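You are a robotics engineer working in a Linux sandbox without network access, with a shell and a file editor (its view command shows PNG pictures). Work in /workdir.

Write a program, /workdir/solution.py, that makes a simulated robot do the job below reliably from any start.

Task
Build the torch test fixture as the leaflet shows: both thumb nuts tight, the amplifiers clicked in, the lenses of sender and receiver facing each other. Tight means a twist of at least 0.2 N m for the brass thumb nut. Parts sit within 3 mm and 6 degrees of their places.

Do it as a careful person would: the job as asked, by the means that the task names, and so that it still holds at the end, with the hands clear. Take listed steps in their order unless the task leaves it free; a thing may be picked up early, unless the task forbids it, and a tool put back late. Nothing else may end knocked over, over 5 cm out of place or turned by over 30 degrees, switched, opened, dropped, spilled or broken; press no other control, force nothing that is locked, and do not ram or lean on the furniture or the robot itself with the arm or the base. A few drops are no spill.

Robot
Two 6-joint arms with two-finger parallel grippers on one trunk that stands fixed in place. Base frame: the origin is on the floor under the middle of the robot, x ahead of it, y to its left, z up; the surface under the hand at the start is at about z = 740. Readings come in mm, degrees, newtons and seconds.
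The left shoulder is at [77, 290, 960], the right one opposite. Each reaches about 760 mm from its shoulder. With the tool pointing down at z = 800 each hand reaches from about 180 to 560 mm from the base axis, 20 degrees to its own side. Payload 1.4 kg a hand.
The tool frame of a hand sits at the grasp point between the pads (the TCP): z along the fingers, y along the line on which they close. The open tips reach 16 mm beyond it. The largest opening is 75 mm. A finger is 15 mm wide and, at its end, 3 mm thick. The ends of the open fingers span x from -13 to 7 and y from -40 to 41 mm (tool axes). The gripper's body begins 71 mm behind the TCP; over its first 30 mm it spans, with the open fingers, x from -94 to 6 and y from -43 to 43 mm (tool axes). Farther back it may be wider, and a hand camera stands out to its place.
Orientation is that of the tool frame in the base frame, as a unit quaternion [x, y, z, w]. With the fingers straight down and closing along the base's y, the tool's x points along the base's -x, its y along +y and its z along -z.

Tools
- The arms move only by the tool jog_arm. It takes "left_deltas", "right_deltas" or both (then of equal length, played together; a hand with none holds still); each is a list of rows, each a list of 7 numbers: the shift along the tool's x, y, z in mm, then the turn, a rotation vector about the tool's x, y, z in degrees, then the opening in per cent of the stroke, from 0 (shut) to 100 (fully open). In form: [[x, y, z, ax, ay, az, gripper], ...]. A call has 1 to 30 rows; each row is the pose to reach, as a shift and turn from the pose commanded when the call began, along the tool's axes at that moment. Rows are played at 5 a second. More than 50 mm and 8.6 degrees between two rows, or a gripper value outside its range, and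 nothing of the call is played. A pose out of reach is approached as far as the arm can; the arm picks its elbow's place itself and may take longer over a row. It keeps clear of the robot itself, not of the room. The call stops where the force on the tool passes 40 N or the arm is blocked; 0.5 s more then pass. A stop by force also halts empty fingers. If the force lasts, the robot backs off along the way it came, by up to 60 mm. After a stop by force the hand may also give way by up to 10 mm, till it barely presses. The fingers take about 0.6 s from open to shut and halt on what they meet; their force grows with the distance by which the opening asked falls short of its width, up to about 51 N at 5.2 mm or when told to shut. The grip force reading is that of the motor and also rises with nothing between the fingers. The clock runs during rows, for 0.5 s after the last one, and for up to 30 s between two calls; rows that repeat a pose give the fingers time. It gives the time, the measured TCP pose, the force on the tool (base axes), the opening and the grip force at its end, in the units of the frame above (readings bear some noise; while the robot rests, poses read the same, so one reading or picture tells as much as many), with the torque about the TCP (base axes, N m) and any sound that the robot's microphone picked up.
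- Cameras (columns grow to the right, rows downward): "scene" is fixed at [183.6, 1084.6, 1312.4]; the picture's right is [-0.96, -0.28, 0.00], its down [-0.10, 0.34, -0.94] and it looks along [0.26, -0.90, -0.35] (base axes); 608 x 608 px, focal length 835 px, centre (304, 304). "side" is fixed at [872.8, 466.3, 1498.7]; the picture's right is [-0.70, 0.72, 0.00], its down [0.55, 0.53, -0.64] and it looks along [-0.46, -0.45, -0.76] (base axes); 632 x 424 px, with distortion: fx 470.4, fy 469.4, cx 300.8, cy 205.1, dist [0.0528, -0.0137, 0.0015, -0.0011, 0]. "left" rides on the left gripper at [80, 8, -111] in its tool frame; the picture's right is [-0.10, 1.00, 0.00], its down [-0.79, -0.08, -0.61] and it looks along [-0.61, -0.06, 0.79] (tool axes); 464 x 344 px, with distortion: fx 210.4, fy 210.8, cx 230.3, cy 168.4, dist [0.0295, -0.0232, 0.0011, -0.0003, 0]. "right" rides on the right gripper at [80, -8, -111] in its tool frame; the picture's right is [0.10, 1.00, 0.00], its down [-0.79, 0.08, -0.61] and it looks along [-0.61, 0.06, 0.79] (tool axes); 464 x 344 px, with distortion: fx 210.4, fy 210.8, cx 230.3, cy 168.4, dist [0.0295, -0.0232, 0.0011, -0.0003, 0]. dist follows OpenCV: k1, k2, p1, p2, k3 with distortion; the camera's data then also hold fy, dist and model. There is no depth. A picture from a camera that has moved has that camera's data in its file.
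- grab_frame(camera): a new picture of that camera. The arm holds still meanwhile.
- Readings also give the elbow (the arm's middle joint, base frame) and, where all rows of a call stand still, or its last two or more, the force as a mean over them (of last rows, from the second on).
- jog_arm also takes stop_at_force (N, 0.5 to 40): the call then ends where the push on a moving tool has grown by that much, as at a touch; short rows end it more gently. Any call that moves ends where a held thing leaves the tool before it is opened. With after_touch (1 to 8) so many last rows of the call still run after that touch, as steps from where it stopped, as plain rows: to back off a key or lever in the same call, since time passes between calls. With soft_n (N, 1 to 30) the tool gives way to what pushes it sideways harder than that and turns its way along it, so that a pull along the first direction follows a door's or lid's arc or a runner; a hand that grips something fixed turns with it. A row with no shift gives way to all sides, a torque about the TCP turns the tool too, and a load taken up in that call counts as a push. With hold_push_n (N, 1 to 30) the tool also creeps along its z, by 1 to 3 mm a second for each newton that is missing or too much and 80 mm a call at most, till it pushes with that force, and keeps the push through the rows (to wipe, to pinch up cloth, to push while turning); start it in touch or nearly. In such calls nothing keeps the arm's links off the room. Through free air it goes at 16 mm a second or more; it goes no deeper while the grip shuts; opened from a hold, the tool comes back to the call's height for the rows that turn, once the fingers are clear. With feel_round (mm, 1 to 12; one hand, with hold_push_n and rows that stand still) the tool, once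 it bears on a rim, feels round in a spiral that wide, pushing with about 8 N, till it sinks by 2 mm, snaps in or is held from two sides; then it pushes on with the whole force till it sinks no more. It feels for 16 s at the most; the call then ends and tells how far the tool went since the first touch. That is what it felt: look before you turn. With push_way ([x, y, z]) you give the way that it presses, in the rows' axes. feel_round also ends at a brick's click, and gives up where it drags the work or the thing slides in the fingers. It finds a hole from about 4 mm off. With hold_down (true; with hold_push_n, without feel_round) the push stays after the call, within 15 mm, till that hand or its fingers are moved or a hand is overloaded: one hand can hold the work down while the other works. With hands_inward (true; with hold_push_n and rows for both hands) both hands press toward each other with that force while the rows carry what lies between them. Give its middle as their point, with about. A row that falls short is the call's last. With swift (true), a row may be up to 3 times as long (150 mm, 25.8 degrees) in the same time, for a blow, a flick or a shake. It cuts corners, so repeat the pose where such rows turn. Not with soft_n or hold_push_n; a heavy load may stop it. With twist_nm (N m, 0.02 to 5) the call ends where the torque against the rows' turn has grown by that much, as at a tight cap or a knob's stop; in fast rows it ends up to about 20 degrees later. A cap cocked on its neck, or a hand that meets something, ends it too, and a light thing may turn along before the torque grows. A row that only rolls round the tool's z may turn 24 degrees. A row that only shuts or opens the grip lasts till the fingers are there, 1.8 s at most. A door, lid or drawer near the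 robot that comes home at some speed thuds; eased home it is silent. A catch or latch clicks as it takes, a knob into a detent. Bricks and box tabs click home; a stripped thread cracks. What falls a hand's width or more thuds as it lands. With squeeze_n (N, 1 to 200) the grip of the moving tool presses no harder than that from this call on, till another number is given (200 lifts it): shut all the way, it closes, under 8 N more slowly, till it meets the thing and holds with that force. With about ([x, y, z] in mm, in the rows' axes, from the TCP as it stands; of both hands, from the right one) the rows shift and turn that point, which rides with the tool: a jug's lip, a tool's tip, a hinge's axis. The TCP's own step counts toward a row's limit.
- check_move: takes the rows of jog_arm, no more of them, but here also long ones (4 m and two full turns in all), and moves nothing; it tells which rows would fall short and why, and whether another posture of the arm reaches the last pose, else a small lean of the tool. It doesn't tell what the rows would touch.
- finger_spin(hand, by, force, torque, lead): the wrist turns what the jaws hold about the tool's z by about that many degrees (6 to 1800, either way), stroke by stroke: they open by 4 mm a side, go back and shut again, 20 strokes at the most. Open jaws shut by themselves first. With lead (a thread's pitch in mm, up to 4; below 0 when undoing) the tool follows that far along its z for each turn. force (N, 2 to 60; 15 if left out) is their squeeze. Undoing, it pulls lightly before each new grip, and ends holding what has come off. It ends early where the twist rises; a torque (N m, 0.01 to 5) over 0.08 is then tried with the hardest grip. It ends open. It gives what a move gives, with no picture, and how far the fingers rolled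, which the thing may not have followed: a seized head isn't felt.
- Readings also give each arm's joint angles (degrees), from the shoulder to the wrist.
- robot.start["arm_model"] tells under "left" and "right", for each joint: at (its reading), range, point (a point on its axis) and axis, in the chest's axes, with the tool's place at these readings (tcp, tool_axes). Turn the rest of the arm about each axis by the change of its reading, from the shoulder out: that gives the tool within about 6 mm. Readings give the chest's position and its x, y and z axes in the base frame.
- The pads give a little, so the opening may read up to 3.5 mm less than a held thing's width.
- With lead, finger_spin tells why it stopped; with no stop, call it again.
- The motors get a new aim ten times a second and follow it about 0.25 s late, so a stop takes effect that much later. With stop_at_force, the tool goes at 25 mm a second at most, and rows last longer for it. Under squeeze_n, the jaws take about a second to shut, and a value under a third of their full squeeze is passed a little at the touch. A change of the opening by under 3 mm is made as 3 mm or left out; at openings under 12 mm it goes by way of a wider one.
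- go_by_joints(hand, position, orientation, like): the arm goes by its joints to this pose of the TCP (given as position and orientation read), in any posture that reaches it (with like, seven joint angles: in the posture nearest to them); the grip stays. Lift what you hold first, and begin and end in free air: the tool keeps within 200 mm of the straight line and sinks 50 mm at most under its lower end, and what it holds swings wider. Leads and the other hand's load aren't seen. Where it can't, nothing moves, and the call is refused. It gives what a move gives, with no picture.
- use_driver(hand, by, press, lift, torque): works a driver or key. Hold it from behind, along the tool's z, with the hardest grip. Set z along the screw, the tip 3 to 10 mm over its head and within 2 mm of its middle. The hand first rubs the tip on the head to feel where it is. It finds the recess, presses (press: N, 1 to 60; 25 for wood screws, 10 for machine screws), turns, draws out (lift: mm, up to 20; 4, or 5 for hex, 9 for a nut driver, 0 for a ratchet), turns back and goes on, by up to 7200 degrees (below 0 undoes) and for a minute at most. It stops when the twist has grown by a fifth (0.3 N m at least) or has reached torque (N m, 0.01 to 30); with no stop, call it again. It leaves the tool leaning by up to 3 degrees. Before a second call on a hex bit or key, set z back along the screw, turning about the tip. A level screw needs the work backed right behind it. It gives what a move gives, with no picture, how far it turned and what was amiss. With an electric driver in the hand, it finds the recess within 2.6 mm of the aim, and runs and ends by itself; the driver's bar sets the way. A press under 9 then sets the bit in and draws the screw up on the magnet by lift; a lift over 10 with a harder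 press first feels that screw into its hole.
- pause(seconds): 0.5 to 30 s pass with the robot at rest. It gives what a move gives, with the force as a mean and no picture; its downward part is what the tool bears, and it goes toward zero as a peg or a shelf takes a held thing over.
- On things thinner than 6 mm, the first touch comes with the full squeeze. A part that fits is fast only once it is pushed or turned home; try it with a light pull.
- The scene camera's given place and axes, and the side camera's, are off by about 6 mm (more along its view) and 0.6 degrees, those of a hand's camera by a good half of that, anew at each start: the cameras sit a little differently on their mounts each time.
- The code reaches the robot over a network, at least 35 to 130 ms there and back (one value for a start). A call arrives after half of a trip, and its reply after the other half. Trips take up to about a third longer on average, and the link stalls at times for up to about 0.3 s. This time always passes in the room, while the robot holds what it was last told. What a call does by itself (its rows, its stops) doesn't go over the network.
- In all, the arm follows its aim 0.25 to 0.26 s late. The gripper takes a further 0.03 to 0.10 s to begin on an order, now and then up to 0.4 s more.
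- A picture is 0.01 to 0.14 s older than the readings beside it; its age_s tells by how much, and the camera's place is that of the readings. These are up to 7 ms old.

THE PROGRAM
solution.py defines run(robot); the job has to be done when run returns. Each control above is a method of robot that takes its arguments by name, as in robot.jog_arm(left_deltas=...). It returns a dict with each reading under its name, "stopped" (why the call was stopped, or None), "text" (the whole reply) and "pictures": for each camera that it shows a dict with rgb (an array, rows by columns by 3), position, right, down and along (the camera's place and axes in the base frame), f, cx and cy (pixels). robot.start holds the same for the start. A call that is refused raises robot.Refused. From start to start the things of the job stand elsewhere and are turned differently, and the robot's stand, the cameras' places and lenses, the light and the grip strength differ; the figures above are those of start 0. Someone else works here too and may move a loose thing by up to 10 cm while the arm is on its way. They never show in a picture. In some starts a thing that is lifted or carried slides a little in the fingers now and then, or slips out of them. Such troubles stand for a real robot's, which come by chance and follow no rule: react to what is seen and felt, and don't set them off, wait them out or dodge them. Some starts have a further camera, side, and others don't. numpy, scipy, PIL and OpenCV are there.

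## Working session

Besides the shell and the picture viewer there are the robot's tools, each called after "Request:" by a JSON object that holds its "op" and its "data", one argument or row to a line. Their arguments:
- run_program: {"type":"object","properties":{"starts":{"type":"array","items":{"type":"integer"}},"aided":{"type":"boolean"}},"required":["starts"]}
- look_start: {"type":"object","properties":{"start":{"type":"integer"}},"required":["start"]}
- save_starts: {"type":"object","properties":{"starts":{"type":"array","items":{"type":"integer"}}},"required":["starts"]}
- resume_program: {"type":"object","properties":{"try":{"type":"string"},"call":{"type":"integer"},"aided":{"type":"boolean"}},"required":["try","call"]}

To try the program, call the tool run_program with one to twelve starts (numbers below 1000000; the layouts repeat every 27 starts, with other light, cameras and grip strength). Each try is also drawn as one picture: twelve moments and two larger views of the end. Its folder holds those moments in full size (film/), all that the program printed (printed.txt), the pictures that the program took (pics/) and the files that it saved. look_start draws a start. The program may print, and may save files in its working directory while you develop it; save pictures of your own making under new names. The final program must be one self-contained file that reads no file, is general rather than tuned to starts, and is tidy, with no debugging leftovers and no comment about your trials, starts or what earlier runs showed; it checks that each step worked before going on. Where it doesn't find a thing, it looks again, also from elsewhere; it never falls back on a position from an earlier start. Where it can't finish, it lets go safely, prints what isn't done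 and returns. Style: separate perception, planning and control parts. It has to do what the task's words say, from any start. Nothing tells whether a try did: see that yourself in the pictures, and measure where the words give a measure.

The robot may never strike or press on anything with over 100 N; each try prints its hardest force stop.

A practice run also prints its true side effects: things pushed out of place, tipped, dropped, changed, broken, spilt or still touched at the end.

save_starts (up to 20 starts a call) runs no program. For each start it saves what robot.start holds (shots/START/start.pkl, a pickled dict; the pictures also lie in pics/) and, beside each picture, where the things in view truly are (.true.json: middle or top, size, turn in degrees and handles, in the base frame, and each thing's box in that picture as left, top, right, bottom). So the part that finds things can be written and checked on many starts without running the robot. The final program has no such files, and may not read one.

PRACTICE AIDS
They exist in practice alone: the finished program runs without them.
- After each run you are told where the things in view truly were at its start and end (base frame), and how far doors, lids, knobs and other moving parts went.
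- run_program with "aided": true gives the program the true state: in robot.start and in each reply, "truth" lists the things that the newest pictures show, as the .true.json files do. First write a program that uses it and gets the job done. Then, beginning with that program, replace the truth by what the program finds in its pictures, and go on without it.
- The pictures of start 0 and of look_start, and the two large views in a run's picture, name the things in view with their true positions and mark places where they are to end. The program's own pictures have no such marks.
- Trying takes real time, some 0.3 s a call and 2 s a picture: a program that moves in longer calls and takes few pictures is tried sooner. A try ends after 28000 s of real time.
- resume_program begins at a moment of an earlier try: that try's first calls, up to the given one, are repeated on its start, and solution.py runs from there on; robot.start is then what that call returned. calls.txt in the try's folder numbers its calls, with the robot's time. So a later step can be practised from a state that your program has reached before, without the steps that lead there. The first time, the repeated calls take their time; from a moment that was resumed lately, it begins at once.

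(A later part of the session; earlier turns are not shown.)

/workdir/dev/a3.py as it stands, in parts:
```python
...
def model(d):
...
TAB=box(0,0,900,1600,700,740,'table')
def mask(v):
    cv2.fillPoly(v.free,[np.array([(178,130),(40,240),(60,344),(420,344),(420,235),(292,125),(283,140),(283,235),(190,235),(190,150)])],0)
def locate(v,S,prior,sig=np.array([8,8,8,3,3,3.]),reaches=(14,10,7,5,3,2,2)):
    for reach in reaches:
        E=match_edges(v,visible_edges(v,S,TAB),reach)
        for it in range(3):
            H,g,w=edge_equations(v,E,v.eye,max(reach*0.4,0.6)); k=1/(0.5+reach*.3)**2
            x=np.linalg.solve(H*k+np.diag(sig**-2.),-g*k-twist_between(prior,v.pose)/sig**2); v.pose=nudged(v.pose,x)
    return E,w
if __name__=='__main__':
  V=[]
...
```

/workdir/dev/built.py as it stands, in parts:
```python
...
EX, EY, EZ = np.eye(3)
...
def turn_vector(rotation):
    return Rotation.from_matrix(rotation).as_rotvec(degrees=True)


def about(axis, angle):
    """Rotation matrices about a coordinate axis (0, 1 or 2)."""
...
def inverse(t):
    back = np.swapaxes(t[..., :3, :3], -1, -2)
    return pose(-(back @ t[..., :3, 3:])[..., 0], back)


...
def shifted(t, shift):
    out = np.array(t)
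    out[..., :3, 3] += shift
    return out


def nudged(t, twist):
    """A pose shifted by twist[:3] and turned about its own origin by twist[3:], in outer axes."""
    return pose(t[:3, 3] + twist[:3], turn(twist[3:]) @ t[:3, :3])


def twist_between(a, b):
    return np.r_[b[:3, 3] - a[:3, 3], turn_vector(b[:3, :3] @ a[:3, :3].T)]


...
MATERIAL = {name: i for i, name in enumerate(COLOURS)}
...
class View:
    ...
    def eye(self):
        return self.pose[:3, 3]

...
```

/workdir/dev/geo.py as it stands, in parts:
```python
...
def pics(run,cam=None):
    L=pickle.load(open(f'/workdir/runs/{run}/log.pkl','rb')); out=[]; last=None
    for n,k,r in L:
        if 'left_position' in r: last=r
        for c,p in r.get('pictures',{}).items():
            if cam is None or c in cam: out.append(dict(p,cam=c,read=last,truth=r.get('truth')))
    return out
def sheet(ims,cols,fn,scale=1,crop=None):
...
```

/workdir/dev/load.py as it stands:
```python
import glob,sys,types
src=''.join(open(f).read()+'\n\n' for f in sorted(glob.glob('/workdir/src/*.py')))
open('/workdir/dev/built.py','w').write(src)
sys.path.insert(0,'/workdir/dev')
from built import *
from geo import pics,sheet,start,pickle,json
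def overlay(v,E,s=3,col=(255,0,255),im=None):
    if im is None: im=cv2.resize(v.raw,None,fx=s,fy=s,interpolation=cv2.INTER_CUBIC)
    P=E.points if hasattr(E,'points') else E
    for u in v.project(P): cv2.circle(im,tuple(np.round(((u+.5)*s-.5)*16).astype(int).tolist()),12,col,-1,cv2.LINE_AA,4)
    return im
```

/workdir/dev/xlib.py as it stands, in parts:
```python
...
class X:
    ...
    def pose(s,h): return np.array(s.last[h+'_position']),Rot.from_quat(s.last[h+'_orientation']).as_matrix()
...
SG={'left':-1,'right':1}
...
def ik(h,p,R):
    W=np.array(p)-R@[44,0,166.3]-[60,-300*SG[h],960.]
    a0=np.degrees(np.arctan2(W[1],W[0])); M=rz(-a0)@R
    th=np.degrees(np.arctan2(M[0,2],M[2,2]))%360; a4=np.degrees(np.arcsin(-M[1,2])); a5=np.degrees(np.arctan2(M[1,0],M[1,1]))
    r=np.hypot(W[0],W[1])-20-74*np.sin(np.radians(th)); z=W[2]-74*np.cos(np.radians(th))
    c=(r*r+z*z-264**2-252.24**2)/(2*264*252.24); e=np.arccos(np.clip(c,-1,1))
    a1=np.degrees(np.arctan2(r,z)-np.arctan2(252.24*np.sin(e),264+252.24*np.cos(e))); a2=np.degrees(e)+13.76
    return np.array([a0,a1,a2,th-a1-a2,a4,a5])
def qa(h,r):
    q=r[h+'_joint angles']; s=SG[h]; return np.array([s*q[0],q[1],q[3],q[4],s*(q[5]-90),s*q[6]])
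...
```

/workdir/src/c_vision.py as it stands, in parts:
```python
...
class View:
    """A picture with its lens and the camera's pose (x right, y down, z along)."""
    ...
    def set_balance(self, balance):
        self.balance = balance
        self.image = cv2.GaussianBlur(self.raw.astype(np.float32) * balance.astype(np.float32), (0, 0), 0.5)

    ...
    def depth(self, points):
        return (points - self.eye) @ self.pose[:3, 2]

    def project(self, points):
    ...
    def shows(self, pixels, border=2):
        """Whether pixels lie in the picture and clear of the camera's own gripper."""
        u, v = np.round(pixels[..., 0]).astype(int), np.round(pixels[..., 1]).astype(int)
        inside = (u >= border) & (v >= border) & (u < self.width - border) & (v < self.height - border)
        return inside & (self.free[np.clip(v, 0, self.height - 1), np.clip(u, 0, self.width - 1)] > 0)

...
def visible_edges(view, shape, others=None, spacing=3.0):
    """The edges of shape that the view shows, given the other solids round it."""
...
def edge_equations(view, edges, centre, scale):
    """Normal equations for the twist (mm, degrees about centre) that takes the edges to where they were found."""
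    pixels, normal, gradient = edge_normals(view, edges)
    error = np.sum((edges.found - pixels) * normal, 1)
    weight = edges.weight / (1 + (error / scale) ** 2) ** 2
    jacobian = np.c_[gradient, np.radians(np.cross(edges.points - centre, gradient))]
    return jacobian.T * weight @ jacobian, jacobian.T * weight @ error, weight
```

Request:
{"op": "run_program", "data": {
  "starts": [1,6,7,11,12,19],
  "aided": true
}}

```text
start 1: the program ran to its end; ended at 172 s after 137 calls; force stops 0; side effects: none; picture: runs/008_start1/film.png
truly, at the start (base frame, mm): buffer middle [544.0, 213.0, 750.0], turned 93.0 degrees; buffer middle [347.0, 180.0, 750.0], turned 179.0 degrees; buffer middle [593.0, 100.0, 758.0], turned -122.0 degrees; buffer middle [535.0, 123.0, 758.0], turned -2.0 degrees; nest plate middle [410.0, -90.0, 764.0], turned -90.0 degrees; barrel holder middle [601.0, 184.0, 784.0], turned -107.0 degrees; head nest middle [410.0, 53.0, 762.0], turned -90.0 degrees; setting gauge middle [470.0, -361.0, 794.0], turned -13.0 degrees; acrylic post middle [683.0, -294.0, 749.0], turned 87.0 degrees; beam sender middle [355.0, -377.0, 757.0], turned 42.0 degrees; acrylic post middle [689.0, -323.0, 749.0], turned 97.0 degrees; beam receiver middle [345.0, -67.0, 757.0], turned 46.0 degrees; brass thumb nut middle [649.0, 33.0, 750.0], turned 105.0 degrees; brass thumb nut middle [468.0, 159.0, 757.0], turned -164.0 degrees; fibre amplifier middle [554.0, -342.0, 755.0], turned -101.0 degrees; fibre amplifier middle [345.0, -295.0, 752.0], turned 172.0 degrees
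truly, at the end (base frame, mm): buffer middle [544.0, 213.0, 750.0], turned 93.0 degrees; buffer middle [347.0, 180.0, 750.0], turned 179.0 degrees; buffer middle [593.0, 100.0, 758.0], turned -122.0 degrees; buffer middle [535.0, 123.0, 758.0], turned -2.0 degrees; nest plate middle [410.0, -90.0, 764.0], turned -90.0 degrees; barrel holder middle [601.0, 184.0, 784.0], turned -107.0 degrees; head nest middle [410.0, 53.0, 762.0], turned -90.0 degrees; setting gauge middle [470.0, -361.0, 794.0], turned -13.0 degrees; acrylic post middle [683.0, -294.0, 749.0], turned 87.0 degrees; beam sender middle [355.0, -377.0, 757.0], turned 42.0 degrees; acrylic post middle [689.0, -323.0, 749.0], turned 97.0 degrees; beam receiver middle [345.0, -67.0, 757.0], turned 46.0 degrees; brass thumb nut middle [649.0, 33.0, 750.0], turned 105.0 degrees; brass thumb nut middle [468.0, 159.0, 757.0], turned -164.0 degrees; fibre amplifier middle [554.0, -342.0, 755.0], turned -101.0 degrees; fibre amplifier middle [345.0, -295.0, 752.0], turned 172.0 degrees
wall 117.00161361694336

start 6: the program ran to its end; ended at 163 s after 137 calls; force stops 0; side effects: none; picture: runs/008_start6/film.png
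truly, at the start (base frame, mm): buffer middle [193.0, 351.0, 747.0], turned 90.0 degrees; buffer middle [196.0, 197.0, 750.0], turned -128.0 degrees; buffer middle [411.0, 271.0, 758.0], turned 139.0 degrees; buffer middle [462.0, 394.0, 758.0], turned 115.0 degrees; nest plate middle [260.0, 110.0, 764.0], turned -90.0 degrees; barrel holder middle [285.0, 251.0, 784.0], turned 145.0 degrees; head nest middle [212.0, 272.0, 762.0], turned 109.0 degrees; setting gauge middle [536.0, -6.0, 756.0], turned 90.0 degrees; acrylic post middle [342.0, -64.0, 781.0], turned -143.0 degrees; beam sender middle [189.0, -123.0, 756.0], turned -80.0 degrees; acrylic post middle [547.0, 158.0, 749.0], turned 126.0 degrees; beam receiver middle [323.0, 35.0, 761.0], turned 34.0 degrees; brass thumb nut middle [489.0, 313.0, 757.0], turned 18.0 degrees; brass thumb nut middle [403.0, 416.0, 753.0], turned -4.0 degrees; fibre amplifier middle [421.0, -110.0, 755.0], turned -97.0 degrees; fibre amplifier middle [372.0, -145.0, 755.0], turned -135.0 degrees
truly, at the end (base frame, mm): buffer middle [193.0, 351.0, 747.0], turned 90.0 degrees; buffer middle [196.0, 197.0, 750.0], turned -128.0 degrees; buffer middle [411.0, 271.0, 758.0], turned 139.0 degrees; buffer middle [462.0, 394.0, 758.0], turned 115.0 degrees; nest plate middle [260.0, 110.0, 764.0], turned -90.0 degrees; barrel holder middle [285.0, 251.0, 784.0], turned 145.0 degrees; head nest middle [212.0, 272.0, 762.0], turned 109.0 degrees; setting gauge middle [536.0, -6.0, 756.0], turned 90.0 degrees; acrylic post middle [342.0, -64.0, 781.0], turned -143.0 degrees; beam sender middle [189.0, -123.0, 756.0], turned -80.0 degrees; acrylic post middle [547.0, 158.0, 749.0], turned 126.0 degrees; beam receiver middle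 [323.0, 35.0, 761.0], turned 34.0 degrees; brass thumb nut middle [489.0, 313.0, 757.0], turned 18.0 degrees; brass thumb nut middle [403.0, 416.0, 753.0], turned -4.0 degrees; fibre amplifier middle [421.0, -110.0, 755.0], turned -97.0 degrees; fibre amplifier middle [372.0, -145.0, 755.0], turned -135.0 degrees
wall 114.60915422439575

start 7: the program ran to its end; ended at 158 s after 134 calls; force stops 0; side effects: none; picture: runs/008_start7/film.png
truly, at the start (base frame, mm): buffer middle [416.0, -138.0, 758.0], turned 132.0 degrees; buffer middle [314.0, 172.0, 758.0], turned -63.0 degrees; buffer middle [439.0, 112.0, 758.0], turned -55.0 degrees; buffer middle [604.0, 189.0, 750.0], turned 124.0 degrees; nest plate middle [360.0, -90.0, 764.0], turned -90.0 degrees; barrel holder middle [498.0, 121.0, 784.0], turned 29.0 degrees; head nest middle [321.0, 58.0, 762.0], turned 44.0 degrees; setting gauge middle [652.0, -148.0, 777.0], turned -115.0 degrees; acrylic post middle [339.0, -356.0, 781.0], turned -74.0 degrees; beam sender middle [509.0, -290.0, 761.0], turned 28.0 degrees; acrylic post middle [310.0, -394.0, 773.0], turned -106.0 degrees; beam receiver middle [619.0, -308.0, 752.0], turned 8.0 degrees; brass thumb nut middle [301.0, -46.0, 750.0], turned -168.0 degrees; brass thumb nut middle [415.0, 199.0, 757.0], turned -17.0 degrees; fibre amplifier middle [391.0, -392.0, 752.0], turned 157.0 degrees; fibre amplifier middle [301.0, -301.0, 753.0], turned 64.0 degrees
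truly, at the end (base frame, mm): buffer middle [416.0, -138.0, 758.0], turned 132.0 degrees; buffer middle [314.0, 172.0, 758.0], turned -63.0 degrees; buffer middle [439.0, 112.0, 758.0], turned -55.0 degrees; buffer middle [604.0, 189.0, 750.0], turned 124.0 degrees; nest plate middle [360.0, -90.0, 764.0], turned -90.0 degrees; barrel holder middle [498.0, 121.0, 784.0], turned 29.0 degrees; head nest middle [321.0, 58.0, 762.0], turned 44.0 degrees; setting gauge middle [652.0, -148.0, 777.0], turned -115.0 degrees; acrylic post middle [339.0, -356.0, 781.0], turned -74.0 degrees; beam sender middle [509.0, -290.0, 761.0], turned 28.0 degrees; acrylic post middle [310.0, -394.0, 773.0], turned -106.0 degrees; beam receiver middle [619.0, -308.0, 752.0], turned 8.0 degrees; brass thumb nut middle [301.0, -46.0, 750.0], turned -168.0 degrees; brass thumb nut middle [415.0, 199.0, 757.0], turned -17.0 degrees; fibre amplifier middle [391.0, -392.0, 752.0], turned 157.0 degrees; fibre amplifier middle [301.0, -301.0, 753.0], turned 64.0 degrees
wall 110.05090928077698

start 11: the program ran to its end; ended at 166 s after 134 calls; force stops 0; side effects: none; picture: runs/008_start11/film.png
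truly, at the start (base frame, mm): buffer middle [356.0, 292.0, 758.0], turned 25.0 degrees; buffer middle [370.0, 143.0, 758.0], turned 14.0 degrees; buffer middle [530.0, 234.0, 758.0], turned -143.0 degrees; buffer middle [418.0, 336.0, 758.0], turned -122.0 degrees; nest plate middle [310.0, 60.0, 764.0], turned -90.0 degrees; barrel holder middle [503.0, 327.0, 784.0], turned 96.0 degrees; head nest middle [249.0, -77.0, 758.0], turned -169.0 degrees; setting gauge middle [436.0, -135.0, 794.0], turned 129.0 degrees; acrylic post middle [247.0, -157.0, 773.0], turned -4.0 degrees; beam sender middle [562.0, -136.0, 753.0], turned -103.0 degrees; acrylic post middle [386.0, -168.0, 781.0], turned -124.0 degrees; beam receiver middle [243.0, -8.0, 757.0], turned 147.0 degrees; brass thumb nut middle [246.0, 272.0, 749.0], turned -58.0 degrees; brass thumb nut middle [466.0, 267.0, 757.0], turned 116.0 degrees; fibre amplifier middle [524.0, -218.0, 755.0], turned 62.0 degrees; fibre amplifier middle [320.0, -247.0, 752.0], turned 131.0 degrees
truly, at the end (base frame, mm): buffer middle [356.0, 292.0, 758.0], turned 25.0 degrees; buffer middle [370.0, 143.0, 758.0], turned 14.0 degrees; buffer middle [530.0, 234.0, 758.0], turned -143.0 degrees; buffer middle [418.0, 336.0, 758.0], turned -122.0 degrees; nest plate middle [310.0, 60.0, 764.0], turned -90.0 degrees; barrel holder middle [503.0, 327.0, 784.0], turned 96.0 degrees; head nest middle [249.0, -77.0, 758.0], turned -169.0 degrees; setting gauge middle [436.0, -135.0, 794.0], turned 129.0 degrees; acrylic post middle [247.0, -157.0, 773.0], turned -4.0 degrees; beam sender middle [562.0, -136.0, 753.0], turned -103.0 degrees; acrylic post middle [386.0, -168.0, 781.0], turned -124.0 degrees; beam receiver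 middle [243.0, -8.0, 757.0], turned 147.0 degrees; brass thumb nut middle [246.0, 272.0, 749.0], turned -58.0 degrees; brass thumb nut middle [466.0, 267.0, 757.0], turned 116.0 degrees; fibre amplifier middle [524.0, -218.0, 755.0], turned 62.0 degrees; fibre amplifier middle [320.0, -247.0, 752.0], turned 131.0 degrees
wall 115.79233860969543

start 12: the program ran to its end; ended at 157 s after 134 calls; force stops 0; side effects: none; picture: runs/008_start12/film.png
truly, at the start (base frame, mm): buffer middle [407.0, 313.0, 758.0], turned 151.0 degrees; buffer middle [348.0, 194.0, 750.0], turned 114.0 degrees; buffer middle [348.0, -2.0, 750.0], turned 0.0 degrees; buffer middle [476.0, 264.0, 758.0], turned 158.0 degrees; nest plate middle [410.0, 60.0, 764.0], turned -90.0 degrees; barrel holder middle [723.0, 240.0, 761.0], turned 92.0 degrees; head nest middle [410.0, 203.0, 762.0], turned -90.0 degrees; setting gauge middle [375.0, -87.0, 794.0], turned -105.0 degrees; acrylic post middle [653.0, 131.0, 773.0], turned 180.0 degrees; beam sender middle [341.0, -170.0, 756.0], turned 130.0 degrees; acrylic post middle [487.0, -109.0, 781.0], turned -37.0 degrees; beam receiver middle [534.0, -247.0, 757.0], turned 126.0 degrees; brass thumb nut middle [351.0, 353.0, 750.0], turned -134.0 degrees; brass thumb nut middle [612.0, 358.0, 752.0], turned 166.0 degrees; fibre amplifier middle [468.0, 22.0, 755.0], turned 91.0 degrees; fibre amplifier middle [489.0, -196.0, 755.0], turned 92.0 degrees
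truly, at the end (base frame, mm): buffer middle [407.0, 313.0, 758.0], turned 151.0 degrees; buffer middle [348.0, 194.0, 750.0], turned 114.0 degrees; buffer middle [348.0, -2.0, 750.0], turned 0.0 degrees; buffer middle [476.0, 264.0, 758.0], turned 158.0 degrees; nest plate middle [410.0, 60.0, 764.0], turned -90.0 degrees; barrel holder middle [723.0, 240.0, 761.0], turned 92.0 degrees; head nest middle [410.0, 203.0, 762.0], turned -90.0 degrees; setting gauge middle [375.0, -87.0, 794.0], turned -105.0 degrees; acrylic post middle [653.0, 131.0, 773.0], turned 180.0 degrees; beam sender middle [341.0, -170.0, 756.0], turned 130.0 degrees; acrylic post middle [487.0, -109.0, 781.0], turned -37.0 degrees; beam receiver middle [534.0, -247.0, 757.0], turned 126.0 degrees; brass thumb nut middle [351.0, 353.0, 750.0], turned -134.0 degrees; brass thumb nut middle [612.0, 358.0, 752.0], turned 166.0 degrees; fibre amplifier middle [468.0, 22.0, 755.0], turned 91.0 degrees; fibre amplifier middle [489.0, -196.0, 755.0], turned 92.0 degrees
wall 110.17340755462646

start 19: the program ran to its end; ended at 157 s after 134 calls; force stops 0; side effects: none; picture: runs/008_start19/film.png
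truly, at the start (base frame, mm): buffer middle [474.0, 211.0, 750.0], turned -172.0 degrees; buffer middle [433.0, 73.0, 758.0], turned -175.0 degrees; buffer middle [415.0, 118.0, 758.0], turned 0.0 degrees; buffer middle [492.0, 67.0, 758.0], turned -84.0 degrees; nest plate middle [410.0, -90.0, 764.0], turned -90.0 degrees; barrel holder middle [629.0, 187.0, 784.0], turned -21.0 degrees; head nest middle [347.0, 103.0, 758.0], turned 117.0 degrees; setting gauge middle [375.0, -211.0, 794.0], turned 103.0 degrees; acrylic post middle [653.0, -289.0, 773.0], turned -17.0 degrees; beam sender middle [481.0, -301.0, 761.0], turned 129.0 degrees; acrylic post middle [498.0, -435.0, 752.0], turned 9.0 degrees; beam receiver middle [578.0, -253.0, 761.0], turned 100.0 degrees; brass thumb nut middle [600.0, 82.0, 757.0], turned -1.0 degrees; brass thumb nut middle [434.0, 171.0, 757.0], turned -65.0 degrees; fibre amplifier middle [374.0, -280.0, 755.0], turned 5.0 degrees; fibre amplifier middle [657.0, -200.0, 751.0], turned 73.0 degrees
truly, at the end (base frame, mm): buffer middle [474.0, 211.0, 750.0], turned -172.0 degrees; buffer middle [433.0, 73.0, 758.0], turned -175.0 degrees; buffer middle [415.0, 118.0, 758.0], turned 0.0 degrees; buffer middle [492.0, 67.0, 758.0], turned -84.0 degrees; nest plate middle [410.0, -90.0, 764.0], turned -90.0 degrees; barrel holder middle [629.0, 187.0, 784.0], turned -21.0 degrees; head nest middle [347.0, 103.0, 758.0], turned 117.0 degrees; setting gauge middle [375.0, -211.0, 794.0], turned 103.0 degrees; acrylic post middle [653.0, -289.0, 773.0], turned -17.0 degrees; beam sender middle [481.0, -301.0, 761.0], turned 129.0 degrees; acrylic post middle [498.0, -435.0, 752.0], turned 9.0 degrees; beam receiver middle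 [578.0, -253.0, 761.0], turned 100.0 degrees; brass thumb nut middle [600.0, 82.0, 757.0], turned -1.0 degrees; brass thumb nut middle [434.0, 171.0, 757.0], turned -65.0 degrees; fibre amplifier middle [374.0, -280.0, 755.0], turned 5.0 degrees; fibre amplifier middle [657.0, -200.0, 751.0], turned 73.0 degrees
wall 108.73363852500916
```

```bash
cd /workdir/dev; cat > a5.py <<'E'
from ba import *
import a3
from a3 import locate,mask,TAB
D=dict(a3.D,bl=112,bw=270,mx0=-199.7,mx1=77.5,my0=-287.5,my1=287.5,sx0=-32.6,sx1=33.4,sy=-100.3,si=19,so=26.6,sz=774,ax=-41.6,az=765.7,aw=2.8,hb=34,hh=28,hs=6.2,ux0=-2,ux1=32,uy0=-35,uy1=117,ul=803,us=791)
S=a3.model(D); S=S[S.material!=MATERIAL['steel']]
def work(s):
    run=f'008_start{s}'; L=pics(run,('left','right')); pl=[t for t in L[0]['truth'] if t['name']=='nest plate'][0]['centre']; P=(pl[0]+150,pl[1]); V=[]
    for p in L:
        v=View(p); mask(v); v.given=v.pose=shifted(v.given,[-P[0],-P[1],0]); v.p=p; v.run=run; v.P=P; v.n=0; V.append(v)
        if len(visible_edges(v,S,TAB))<60: continue
        best=None
        for a,b in ((0,0),(4,0),(-4,0),(0,4),(0,-3),(4,4),(-4,4)):
            v.pose=nudged(v.given,[5,0,-3,a,b,0]); E,w=locate(v,S,v.given,reaches=(12,6,3,2))
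            if best is None or w.sum()>best[0]: best=(w.sum(),v.pose,len(w))
        v.pose=best[1]; E,w=locate(v,S,v.given,reaches=(2,1.5)); v.n=w.sum(); v.frac=w.mean(); v.H=edge_equations(v,E,v.eye,.6)[0]
    for v in V: del v.image
    pickle.dump(V,open(f'V{s}.pkl','wb')); print(s,[f'{v.frac:.2f}' for v in V if v.n])
if __name__=='__main__':
    import multiprocessing as mp
    mp.Pool(2).map(work,[1,6,7,11,12,19])
E
time OMP_NUM_THREADS=1 OPENBLAS_NUM_THREADS=1 python3 a5.py | tr -d "',"
cat > a6.py <<'E'
from load import *
import xlib
from scipy.optimize import least_squares
def frames(h,a):
    out=[]; R=about(2,a[0]); p=np.array([60,-300*xlib.SG[h],960.]); out.append((p,EZ)); p=p+R@[20,0,0]; n=R[:,1]
    out.append((p,n)); p=p+R@about(1,a[1])@[0,0,264]; out.append((p,n)); p=p+R@about(1,a[1]+a[2]-13.76)@[0,0,252.24]; out.append((p,n))
    R=R@about(1,a[1]+a[2]+a[3]); p=p+R@[0,0,74]; out.append((p,R[:,0])); R=R@about(0,a[4]); out.append((p,R[:,2])); R=R@about(2,a[5])
    return out,pose(p+R@[44,0,166.3],R)
def grav(h,a):
    F,T=frames(h,a); m=[(1,(F[1][0]+F[2][0])/2,1.47),(2,(F[2][0]+F[3][0])/2,.98),(3,(F[3][0]+F[4][0])/2,.47),(4,F[4][0]+T[:3,2]*20,.4),(5,F[4][0]+T[:3,2]*70+T[:3,0]*3,.6)]
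    return np.array([sum(np.cross(c-F[j][0],[0,0,-9.81*w])@F[j][1] for k,c,w in m if k>=j)/1000 for j in range(6)])
def data(s,h):
    V=[v for v in pickle.load(open(f'V{s}.pkl','rb')) if v.p['cam']==h]
    r=V[1].p['read']; 
    M=np.mean([twist_between(pose(),inverse(frames(h,xlib.qa(h,v.p['read']))[1])@shifted(v.given,[*v.P,0])) for v in V],0); M=nudged(pose(),M)
    V=[v for v in V if v.n>150 and v.frac>.5]
    for v in V:
        T=shifted(v.given,[*v.P,0])@inverse(M); v.q=xlib.ik(h,T[:3,3],T[:3,:3]); v.dq=v.p['read'].get('dq',np.zeros(6)); v.g=grav(h,v.q)
        v.L=np.linalg.cholesky(np.linalg.inv(np.linalg.inv(v.H+np.eye(6)*1e-6)*1.0+np.diag(np.array([.1,.1,.1,.03,.03,.03])**2))).T
    return V,M
def fit(s,h,use,show=False):
    V,M=data(s,h)
    sig=np.r_[[3]*6,[4]*3,[.5]*3,[.3 if 'g' in use else 1e-4]*6,[.3 if 'b' in use else 1e-4]*6,[5,5,2,.3,.3,.3] if 'w' in use else [1e-4]*6,[.02 if 's' in use else 1e-6]*6,[.3 if 'p' in use else 1e-4]*6]
    def err(x):
        x=x*sig; o=[]
        for v in V:
            T=frames(h,v.q+x[:6]+x[12:18]*v.g+x[18:24]*np.tanh(v.dq*4)+x[30:36]*v.q+x[36:42]*np.tanh(v.g*10))[1]@nudged(M,x[6:12])
            T=nudged(pose(),x[24:30])@shifted(T,[-v.P[0],-v.P[1],0]); o.append(twist_between(T,v.pose))
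        return np.array(o)
    r=least_squares(lambda x:np.r_[np.concatenate([v.L@e for v,e in zip(V,err(x))]),x*.5],np.zeros(42),loss='soft_l1',f_scale=2)
    e=err(r.x); np.set_printoptions(precision=2)
    print(s,h,use,len(V),'cost',round(r.cost/len(V),1),'med',np.median(np.abs(e),0))
    if show:
        x=r.x*sig; print('   off',x[:6],'mount',x[6:12],'g',x[12:18],'\n   b',x[18:24],'w',x[24:30],'s',x[30:36]*100,'p',x[36:42])
if __name__=='__main__':
  for s in (6,11):
    for h in ('left','right'):
        for use in ('','g','gb','gbw','gbws','gbwsp'): fit(s,h,use,use in('gbwsp',))
E
time python3 a6.py
```

```text
6 [0.60 0.66 0.69 0.66 0.70 0.64 0.60 0.64 0.67 0.74 0.73 0.58 0.47 0.53 0.62 0.55 0.58 0.53 0.59 0.67 0.50 0.71 0.69 0.61 0.65 0.27 0.47 0.67 0.70 0.52 0.60 0.55 0.43 0.58 0.38 0.52 0.52 0.34 0.37 0.70 0.65 0.59 0.48 0.66 0.74 0.70 0.64 0.52 0.70 0.62 0.72 0.64 0.45 0.53 0.55 0.39 0.62 0.71 0.59 0.61]
11 [0.63 0.67 0.61 0.77 0.83 0.75 0.78 0.73 0.39 0.77 0.63 0.59 0.67 0.67 0.61 0.59 0.80 0.81 0.78 0.76 0.62 0.55 0.60 0.78 0.66 0.75 0.64 0.64 0.62 0.70 0.51 0.56 0.60 0.51 0.69 0.66 0.65 0.52 0.53 0.59 0.66 0.69 0.67 0.64 0.74 0.76 0.70 0.81 0.85 0.72 0.75 0.80 0.66 0.66 0.71 0.63 0.70 0.52 0.65]
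19 [0.50 0.67 0.54 0.68 0.67 0.74 0.60 0.63 0.58 0.59 0.60 0.57 0.58 0.63 0.60 0.65 0.76 0.73 0.67 0.60 0.81 0.66 0.58 0.66 0.69 0.71 0.72 0.81 0.65 0.60 0.57 0.49 0.79 0.51 0.52 0.52 0.60 0.54 0.72 0.63 0.65 0.69 0.73 0.61 0.55 0.71 0.68 0.53 0.48 0.57 0.80 0.59 0.51 0.45 0.48 0.60 0.52 0.72 0.74]
1 [0.72 0.65 0.56 0.58 0.55 0.60 0.53 0.55 0.64 0.71 0.60 0.74 0.74 0.65 0.58 0.65 0.78 0.74 0.62 0.82 0.81 0.67 0.63 0.64 0.65 0.59 0.70 0.70 0.68 0.64 0.75 0.67 0.60 0.57 0.55 0.60 0.56 0.68 0.73 0.70 0.75 0.84 0.78 0.71 0.59 0.95 0.69 0.63 0.73 0.66 0.78 0.67 0.64 0.61 0.66 0.80 0.78 0.77 0.66 0.70 0.71]
7 [0.63 0.61 0.55 0.57 0.53 0.57 0.74 0.63 0.68 0.64 0.65 0.61 0.68 0.52 0.73 0.52 0.87 0.79 0.85 0.60 0.54 0.68 0.48 0.56 0.60 0.66 0.68 0.43 0.51 0.46 0.35 0.48 0.46 0.44 0.30 0.60 0.65 0.65 0.71 0.66 0.69 0.68 0.61 0.54 0.62 0.75 0.62 0.72 0.70 0.71 0.82 0.94 0.88 0.73 0.63 0.23 0.73 0.59]
12 [0.63 0.63 0.54 0.57 0.53 0.66 0.67 0.83 0.81 0.81 0.73 0.49 0.83 0.93 0.84 0.70 0.63 0.59 0.51 0.77 0.79 0.68 0.56 0.57 0.57 0.54 0.55 0.54 0.62 0.29 0.68 0.57 0.46 0.72 0.74 0.74 0.69 0.78 0.72 0.69 0.65 0.63 0.64 0.71 0.79 0.61 0.62 0.73 0.66 0.57 0.65 0.52 0.56 0.60 0.52 0.43 0.58 0.77]
6 left  23 cost 29.2 med [1.76 1.25 1.54 0.3  0.46 0.19]
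6 left g 23 cost 26.8 med [1.62 1.07 1.55 0.29 0.38 0.2 ]
6 left gb 23 cost 21.5 med [1.6  0.94 1.09 0.25 0.32 0.09]
6 left gbw 23 cost 9.7 med [0.85 0.69 1.12 0.17 0.26 0.11]
6 left gbws 23 cost 8.9 med [0.86 0.64 1.11 0.18 0.14 0.09]
6 left gbwsp 23 cost 8.5 med [0.82 0.59 1.   0.15 0.17 0.11]
   off [-0.28 -2.15  2.72 -1.57 -1.11  0.81] mount [ 3.65  4.19 -3.36 -0.05 -0.31 -0.11] g [-0.    0.35 -0.44  1.15 -0.41  0.01] 
   b [ 0.2   0.06 -0.02  0.05  0.11  0.12] w [13.01 -5.04 -0.85 -0.12 -0.6  -0.03] s [ 0.09 -2.76  0.4   1.65  0.99  0.16] p [ 0.   -0.02  0.03  0.04  0.32  0.07]
6 right  17 cost 37.5 med [1.65 1.   1.19 0.13 0.22 0.17]
6 right g 17 cost 33.9 med [0.78 0.83 1.06 0.21 0.2  0.19]
6 right gb 17 cost 22.7 med [0.98 0.9  0.71 0.2  0.22 0.14]
6 right gbw 17 cost 9.0 med [0.61 0.42 0.74 0.08 0.18 0.08]
6 right gbws 17 cost 8.1 med [0.45 0.48 0.63 0.1  0.12 0.06]
6 right gbwsp 17 cost 7.8 med [0.43 0.54 0.54 0.09 0.13 0.06]
   off [-0.25 -0.28  1.22  1.75  1.34  3.49] mount [-1.36 -1.11 -0.06  0.05  0.08  0.13] g [ 0.    0.04 -0.05  0.13 -0.54  0.  ] 
   b [ 0.23  0.05 -0.    0.04  0.08  0.07] w [14.31  0.17 -4.89 -0.07 -0.28  0.3 ] s [ 0.71 -0.31 -0.21  0.13 -2.34  0.01] p [-0.   -0.    0.01  0.08 -0.5   0.04]
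11 left  23 cost 31.5 med [1.28 1.24 0.91 0.19 0.38 0.19]
11 left g 23 cost 28.2 med [1.08 1.37 0.76 0.2  0.31 0.19]
11 left gb 23 cost 21.1 med [1.15 0.8  0.84 0.11 0.36 0.08]
11 left gbw 23 cost 12.7 med [1.29 0.61 0.89 0.11 0.28 0.06]
11 left gbws 23 cost 12.2 med [1.12 0.49 0.94 0.09 0.26 0.07]
11 left gbwsp 23 cost 11.6 med [1.18 0.48 1.   0.1  0.23 0.07]
   off [ 0.28 -1.04  1.02  1.13  0.37 -0.77] mount [ 1.16  2.17 -1.65 -0.24 -0.22 -0.09] g [ 0.    0.08 -0.11  0.29  0.12 -0.01] 
   b [0.22 0.04 0.01 0.02 0.08 0.02] w [ 9.8  -2.95 -3.44 -0.14 -0.15 -0.06] s [ 0.41  0.27 -0.08 -0.2  -0.81 -0.03] p [ 0.   -0.01  0.01  0.14  0.01 -0.05]
11 right  25 cost 25.1 med [0.72 1.37 1.05 0.09 0.17 0.12]
11 right g 25 cost 24.3 med [0.65 1.12 1.01 0.09 0.18 0.1 ]
11 right gb 25 cost 15.2 med [0.52 0.52 0.82 0.07 0.21 0.06]
11 right gbw 25 cost 11.7 med [0.49 0.5  0.65 0.08 0.17 0.1 ]
11 right gbws 25 cost 10.7 med [0.55 0.47 0.74 0.09 0.15 0.05]
11 right gbwsp 25 cost 10.6 med [0.59 0.44 0.73 0.08 0.15 0.04]
   off [-0.55 -1.24  1.21  1.22 -0.84 -0.8 ] mount [  3.1    3.39 -11.16  -0.19  -0.43  -0.14] g [ 0.    0.1   0.01 -0.42  0.11 -0.01] 
   b [ 0.18  0.1   0.04 -0.01  0.11  0.05] w [10.26  1.63 -7.43 -0.05 -0.36  0.16] s [ 0.37 -0.81 -0.61 -0.78  1.25 -0.2 ] p [-0.   -0.01  0.01  0.09  0.12 -0.14]
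real	0m33.644s
user	1m4.866s
sys	0m0.628s

real	0m37.596s
user	1m8.705s
sys	0m0.567s
```

```bash
cd /workdir/dev; cat > dv.py <<'E'
from load import *
def views(s):
    V=pickle.load(open(f'/workdir/dev/V{s}.pkl','rb')); T={}
    for v in V:
        v.set_balance(np.ones(3))
        for t in v.p['truth']: T[(t['name'],tuple(t['centre']))]=dict(t,c=np.array(t['centre'])-[*v.P,0])
    return V,list(T.values())
def crop(v,c,half,size=230):
    u=v.project(c); r=half*v.focal[0]/v.depth(c); s=size/(2*r)
    return cv2.warpAffine(v.raw,np.array([[s,0,size/2-s*u[0]],[0,s,size/2-s*u[1]]]),(size,size),flags=cv2.INTER_CUBIC)
E
python3 - <<'E'
from dv import *
rows={}
for s in (1,6,7,11,12,19):
    V,T=views(s)
    for t in T:
        c=t['c']; half=max(t['size'])*.85
        ok=[v for v in V if v.n>100 and v.shows(v.project(c+[[0,0,0],[12,0,0],[-12,0,0],[0,12,0],[0,-12,0]]),6).all()]
        ok.sort(key=lambda v:v.depth(c))
        for v in ok[:1 if t['name'] in('buffer','fibre amplifier','acrylic post') else 2]:
            im=crop(v,c,half,185); cv2.putText(im,f"s{s} T{t['tilt']}",(60,12),0,.45,(255,0,255)); rows.setdefault(t['name'],[]).append(im)
sheet(rows['brass thumb nut'][:20]+rows['beam sender'][:10]+rows['beam receiver'][:10]+rows['head nest'][:10]+rows['barrel holder'][:10]+rows['setting gauge'][:10]+rows['fibre amplifier'][:10]+rows['acrylic post'][:10],10,'a')
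E
```

```text
(no output)
```

View /workdir/v/a.png

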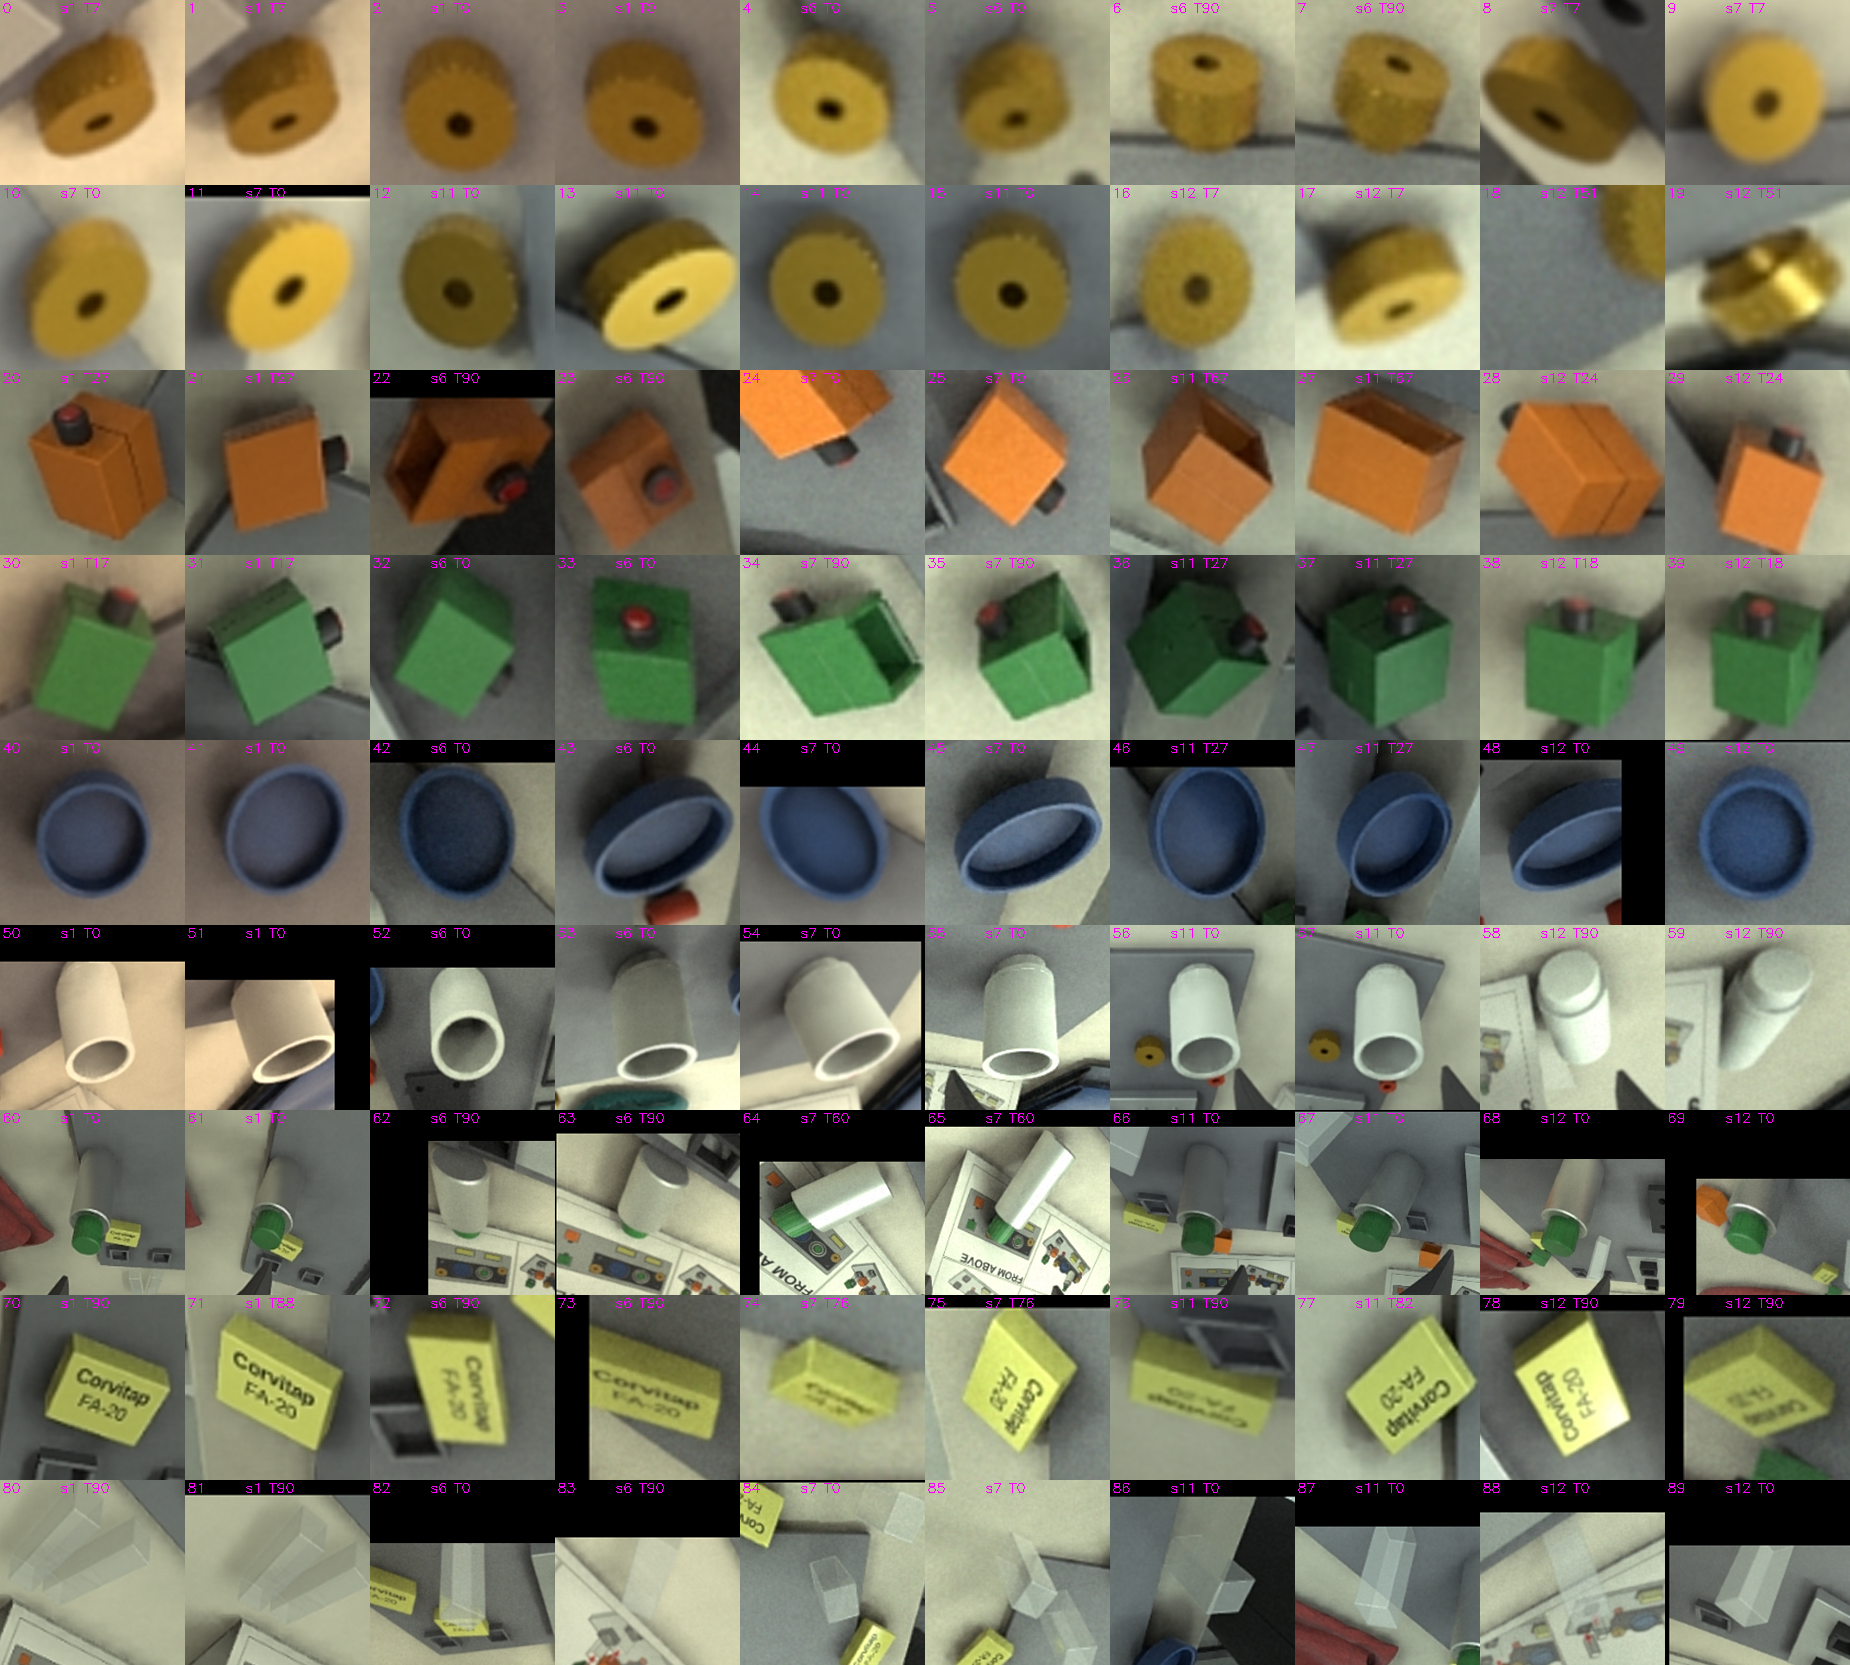

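```bash
cd /workdir
cat > src/d_arm.py <<'E'
# ----------------------------------------------------------------------------
# The arm: six joints (yaw, shoulder, elbow, pitch, sway, roll), the same way round for both hands
# ----------------------------------------------------------------------------
HANDS = {"left": 1, "right": -1}
UPPER_ARM, FOREARM, ELBOW_BEND, WRIST_LINK = 264.0, 252.24, 13.76, 74.0
WRIST_TO_TCP = np.array([44.0, 0.0, 166.3])
JOINT_LOW = np.array([-100.0, -60, 24, -84, -84, -114])
JOINT_HIGH = np.array([100.0, 112, 168, 85, 84, 114])
STIFFNESS = np.radians([80.0, 80, 80, 10, 10, 10])
DOWN = np.diag([-1.0, 1, -1])


def foot(hand):
    return np.array([60.0, 300.0 * HANDS[hand], 960.0])


def chain(hand, q):
    """A point on each joint's axis, the axes, and the tool's pose; q may hold many postures."""
    q = np.asarray(q, float)
    yaw = about(2, q[..., 0])
    shoulder = foot(hand) + yaw[..., 0] * 20
    elbow = shoulder + (yaw @ about(1, q[..., 1]))[..., 2] * UPPER_ARM
    pitch_point = elbow + (yaw @ about(1, q[..., 1] + q[..., 2] - ELBOW_BEND))[..., 2] * FOREARM
    pitched = yaw @ about(1, q[..., 1] + q[..., 2] + q[..., 3])
    wrist = pitch_point + pitched[..., 2] * WRIST_LINK
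    tool = pitched @ about(0, q[..., 4]) @ about(2, q[..., 5])
    points = np.stack([foot(hand) + 0 * wrist, shoulder, elbow, pitch_point, wrist, wrist], -2)
    axes = np.stack([yaw[..., 2], yaw[..., 1], yaw[..., 1], yaw[..., 1], pitched[..., 0], tool[..., 2]], -2)
    return points, axes, pose(wrist + tool @ WRIST_TO_TCP, tool)


def tool_at(hand, q):
    return chain(hand, q)[2]


def joints_for(hand, tool):
    """The posture for each tool pose; a pose that is too far gives a straight elbow."""
    wrist = tool[..., :3, 3] - tool[..., :3, :3] @ WRIST_TO_TCP - foot(hand)
    yaw = np.degrees(np.arctan2(wrist[..., 1], wrist[..., 0]))
    m = about(2, -yaw) @ tool[..., :3, :3]
    pitch = np.arctan2(m[..., 0, 2], m[..., 2, 2]) % (2 * np.pi)
    out = np.hypot(wrist[..., 0], wrist[..., 1]) - 20 - WRIST_LINK * np.sin(pitch)
    up = wrist[..., 2] - WRIST_LINK * np.cos(pitch)
    bend = np.arccos(np.clip((out ** 2 + up ** 2 - UPPER_ARM ** 2 - FOREARM ** 2) / (2 * UPPER_ARM * FOREARM), -1, 1))
    shoulder = np.degrees(np.arctan2(out, up) - np.arctan2(FOREARM * np.sin(bend), UPPER_ARM + FOREARM * np.cos(bend)))
    elbow = np.degrees(bend) + ELBOW_BEND
    return np.stack([yaw, shoulder, elbow, np.degrees(pitch) - shoulder - elbow,
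                     np.degrees(np.arcsin(np.clip(-m[..., 1, 2], -1, 1))),
                     np.degrees(np.arctan2(m[..., 1, 0], m[..., 1, 1]))], -1)


def joint_room(q):
    """Degrees left to the nearest joint limit."""
    return np.minimum(q - JOINT_LOW, JOINT_HIGH - q).min(-1)


def jacobian(hand, q, point=None):
    """Shift of a point on the tool (mm) and turn of the tool (degrees) for a degree of each joint."""
    points, axes, tool = chain(hand, q)
    point = tool[:3, 3] if point is None else point
    return np.c_[np.radians(np.cross(axes, point - points)), axes].T


def weight_torque(hand, q):
    """The torque of the arm's own weight on each joint, roughly (N m)."""
    points, axes, tool = chain(hand, q)
    centres = [points[0], points[1:3].mean(0), points[2:4].mean(0), points[3:5].mean(0),
               points[4] + 20 * tool[:3, 2], points[4] + 70 * tool[:3, 2] + 3 * tool[:3, 0]]
    masses = np.array([0, 1.47, 0.98, 0.47, 0.4, 0.6])
    moments = np.cross(np.array(centres)[None] - points[:, None], -0.00981 * EZ) * np.triu(np.tile(masses, (6, 1)))[..., None]
    return np.sum(moments.sum(1) * axes, 1)


def read_joints(hand, reply):
    """The posture from all readings of a reply together, finer than the joint readings alone."""
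    angles, side = reply[hand + "_joint angles"], -HANDS[hand]
    q = np.array([side * angles[0], angles[1], angles[3], angles[4], side * (angles[5] - 90), side * angles[6]])
    points, _, tool = chain(hand, q)
    read = pose(reply[hand + "_position"], Rotation.from_quat(reply[hand + "_orientation"]).as_matrix())
    elbow = jacobian(hand, q, points[2])[:3] * [1, 1, 0, 0, 0, 0]
    rows = np.r_[np.eye(6) / 0.04, jacobian(hand, q) / np.repeat([0.12, 0.06], 3)[:, None], elbow / 0.3]
    errors = np.r_[np.zeros(6), twist_between(tool, read) / np.repeat([0.12, 0.06], 3),
                   (reply[hand + "_elbow"] - points[2]) / 0.3]
    return q + np.linalg.lstsq(rows, errors, rcond=None)[0]
E
cat > dev/mk.sh <<'E'
#!/bin/bash
# mk.sh file... : solution.py = src + extra dev files
cd /workdir; for f in src/*.py "$@"; do cat $f; echo; echo; done | sed -e :a -e '/^\n*$/{$d;N;ba' -e '}' > solution.py; python3 -m py_compile solution.py && wc -l solution.py
E
chmod +x dev/mk.sh
cat > dev/e2.py <<'E'
import pickle
def run(robot):
    rng=np.random.default_rng(1); log=[]
    cmd={h:read_joints(h,robot.start) for h in HANDS}
    def play(Q):
        k={}
        for h in Q:
            T0=inverse(tool_at(h,cmd[h])); k[h+'_deltas']=[[*(T0@tool_at(h,q))[:3,3].tolist(),*turn_vector((T0@tool_at(h,q))[:3,:3]).tolist(),100] for q in Q[h]]; cmd[h]=Q[h][-1]
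        r=robot.jog_arm(**k); return {h:read_joints(h,r) for h in HANDS},r
    for post in ({'left':[0,45,70,25,5,10],'right':[0,15,100,55,-20,30]},{'left':[0,25,105,10,30,-60],'right':[0,60,40,50,0,0]}):
        tg={h:np.array(post[h],float) for h in HANDS}
        play({h:np.linspace(cmd[h],tg[h],25) for h in HANDS}); q,r=play({h:[tg[h]]*4 for h in HANDS})
        for i in range(90):
            n=1+i%3; A={}
            for h in HANDS:
                g=weight_torque(h,q[h]); thr=np.array([.2,.5+abs(g[1])*.12,.4+abs(g[2])*.14,.7,.55,.6])
                sg=np.where(np.abs(q[h]-tg[h])>1.5,np.sign(tg[h]-q[h]),rng.choice([-1,1],6))
                A[h]=sg*(thr+rng.uniform(0,1,6)*[.7,1.8,1.8,1.2,1.2,1.2]*(1.4 if n==1 else 1))
            q1,r=play({h:[q[h]+A[h]]*n+[q[h]] for h in HANDS})
            q2=q1
            if i%10==0: q2,r=play({h:[q1[h]]*3 for h in HANDS})
            log.append((n,q,A,q1,q2)); q=q2
    pickle.dump(log,open('log.pkl','wb'))
E
dev/mk.sh dev/e2.py
```

```text
491 solution.py
```

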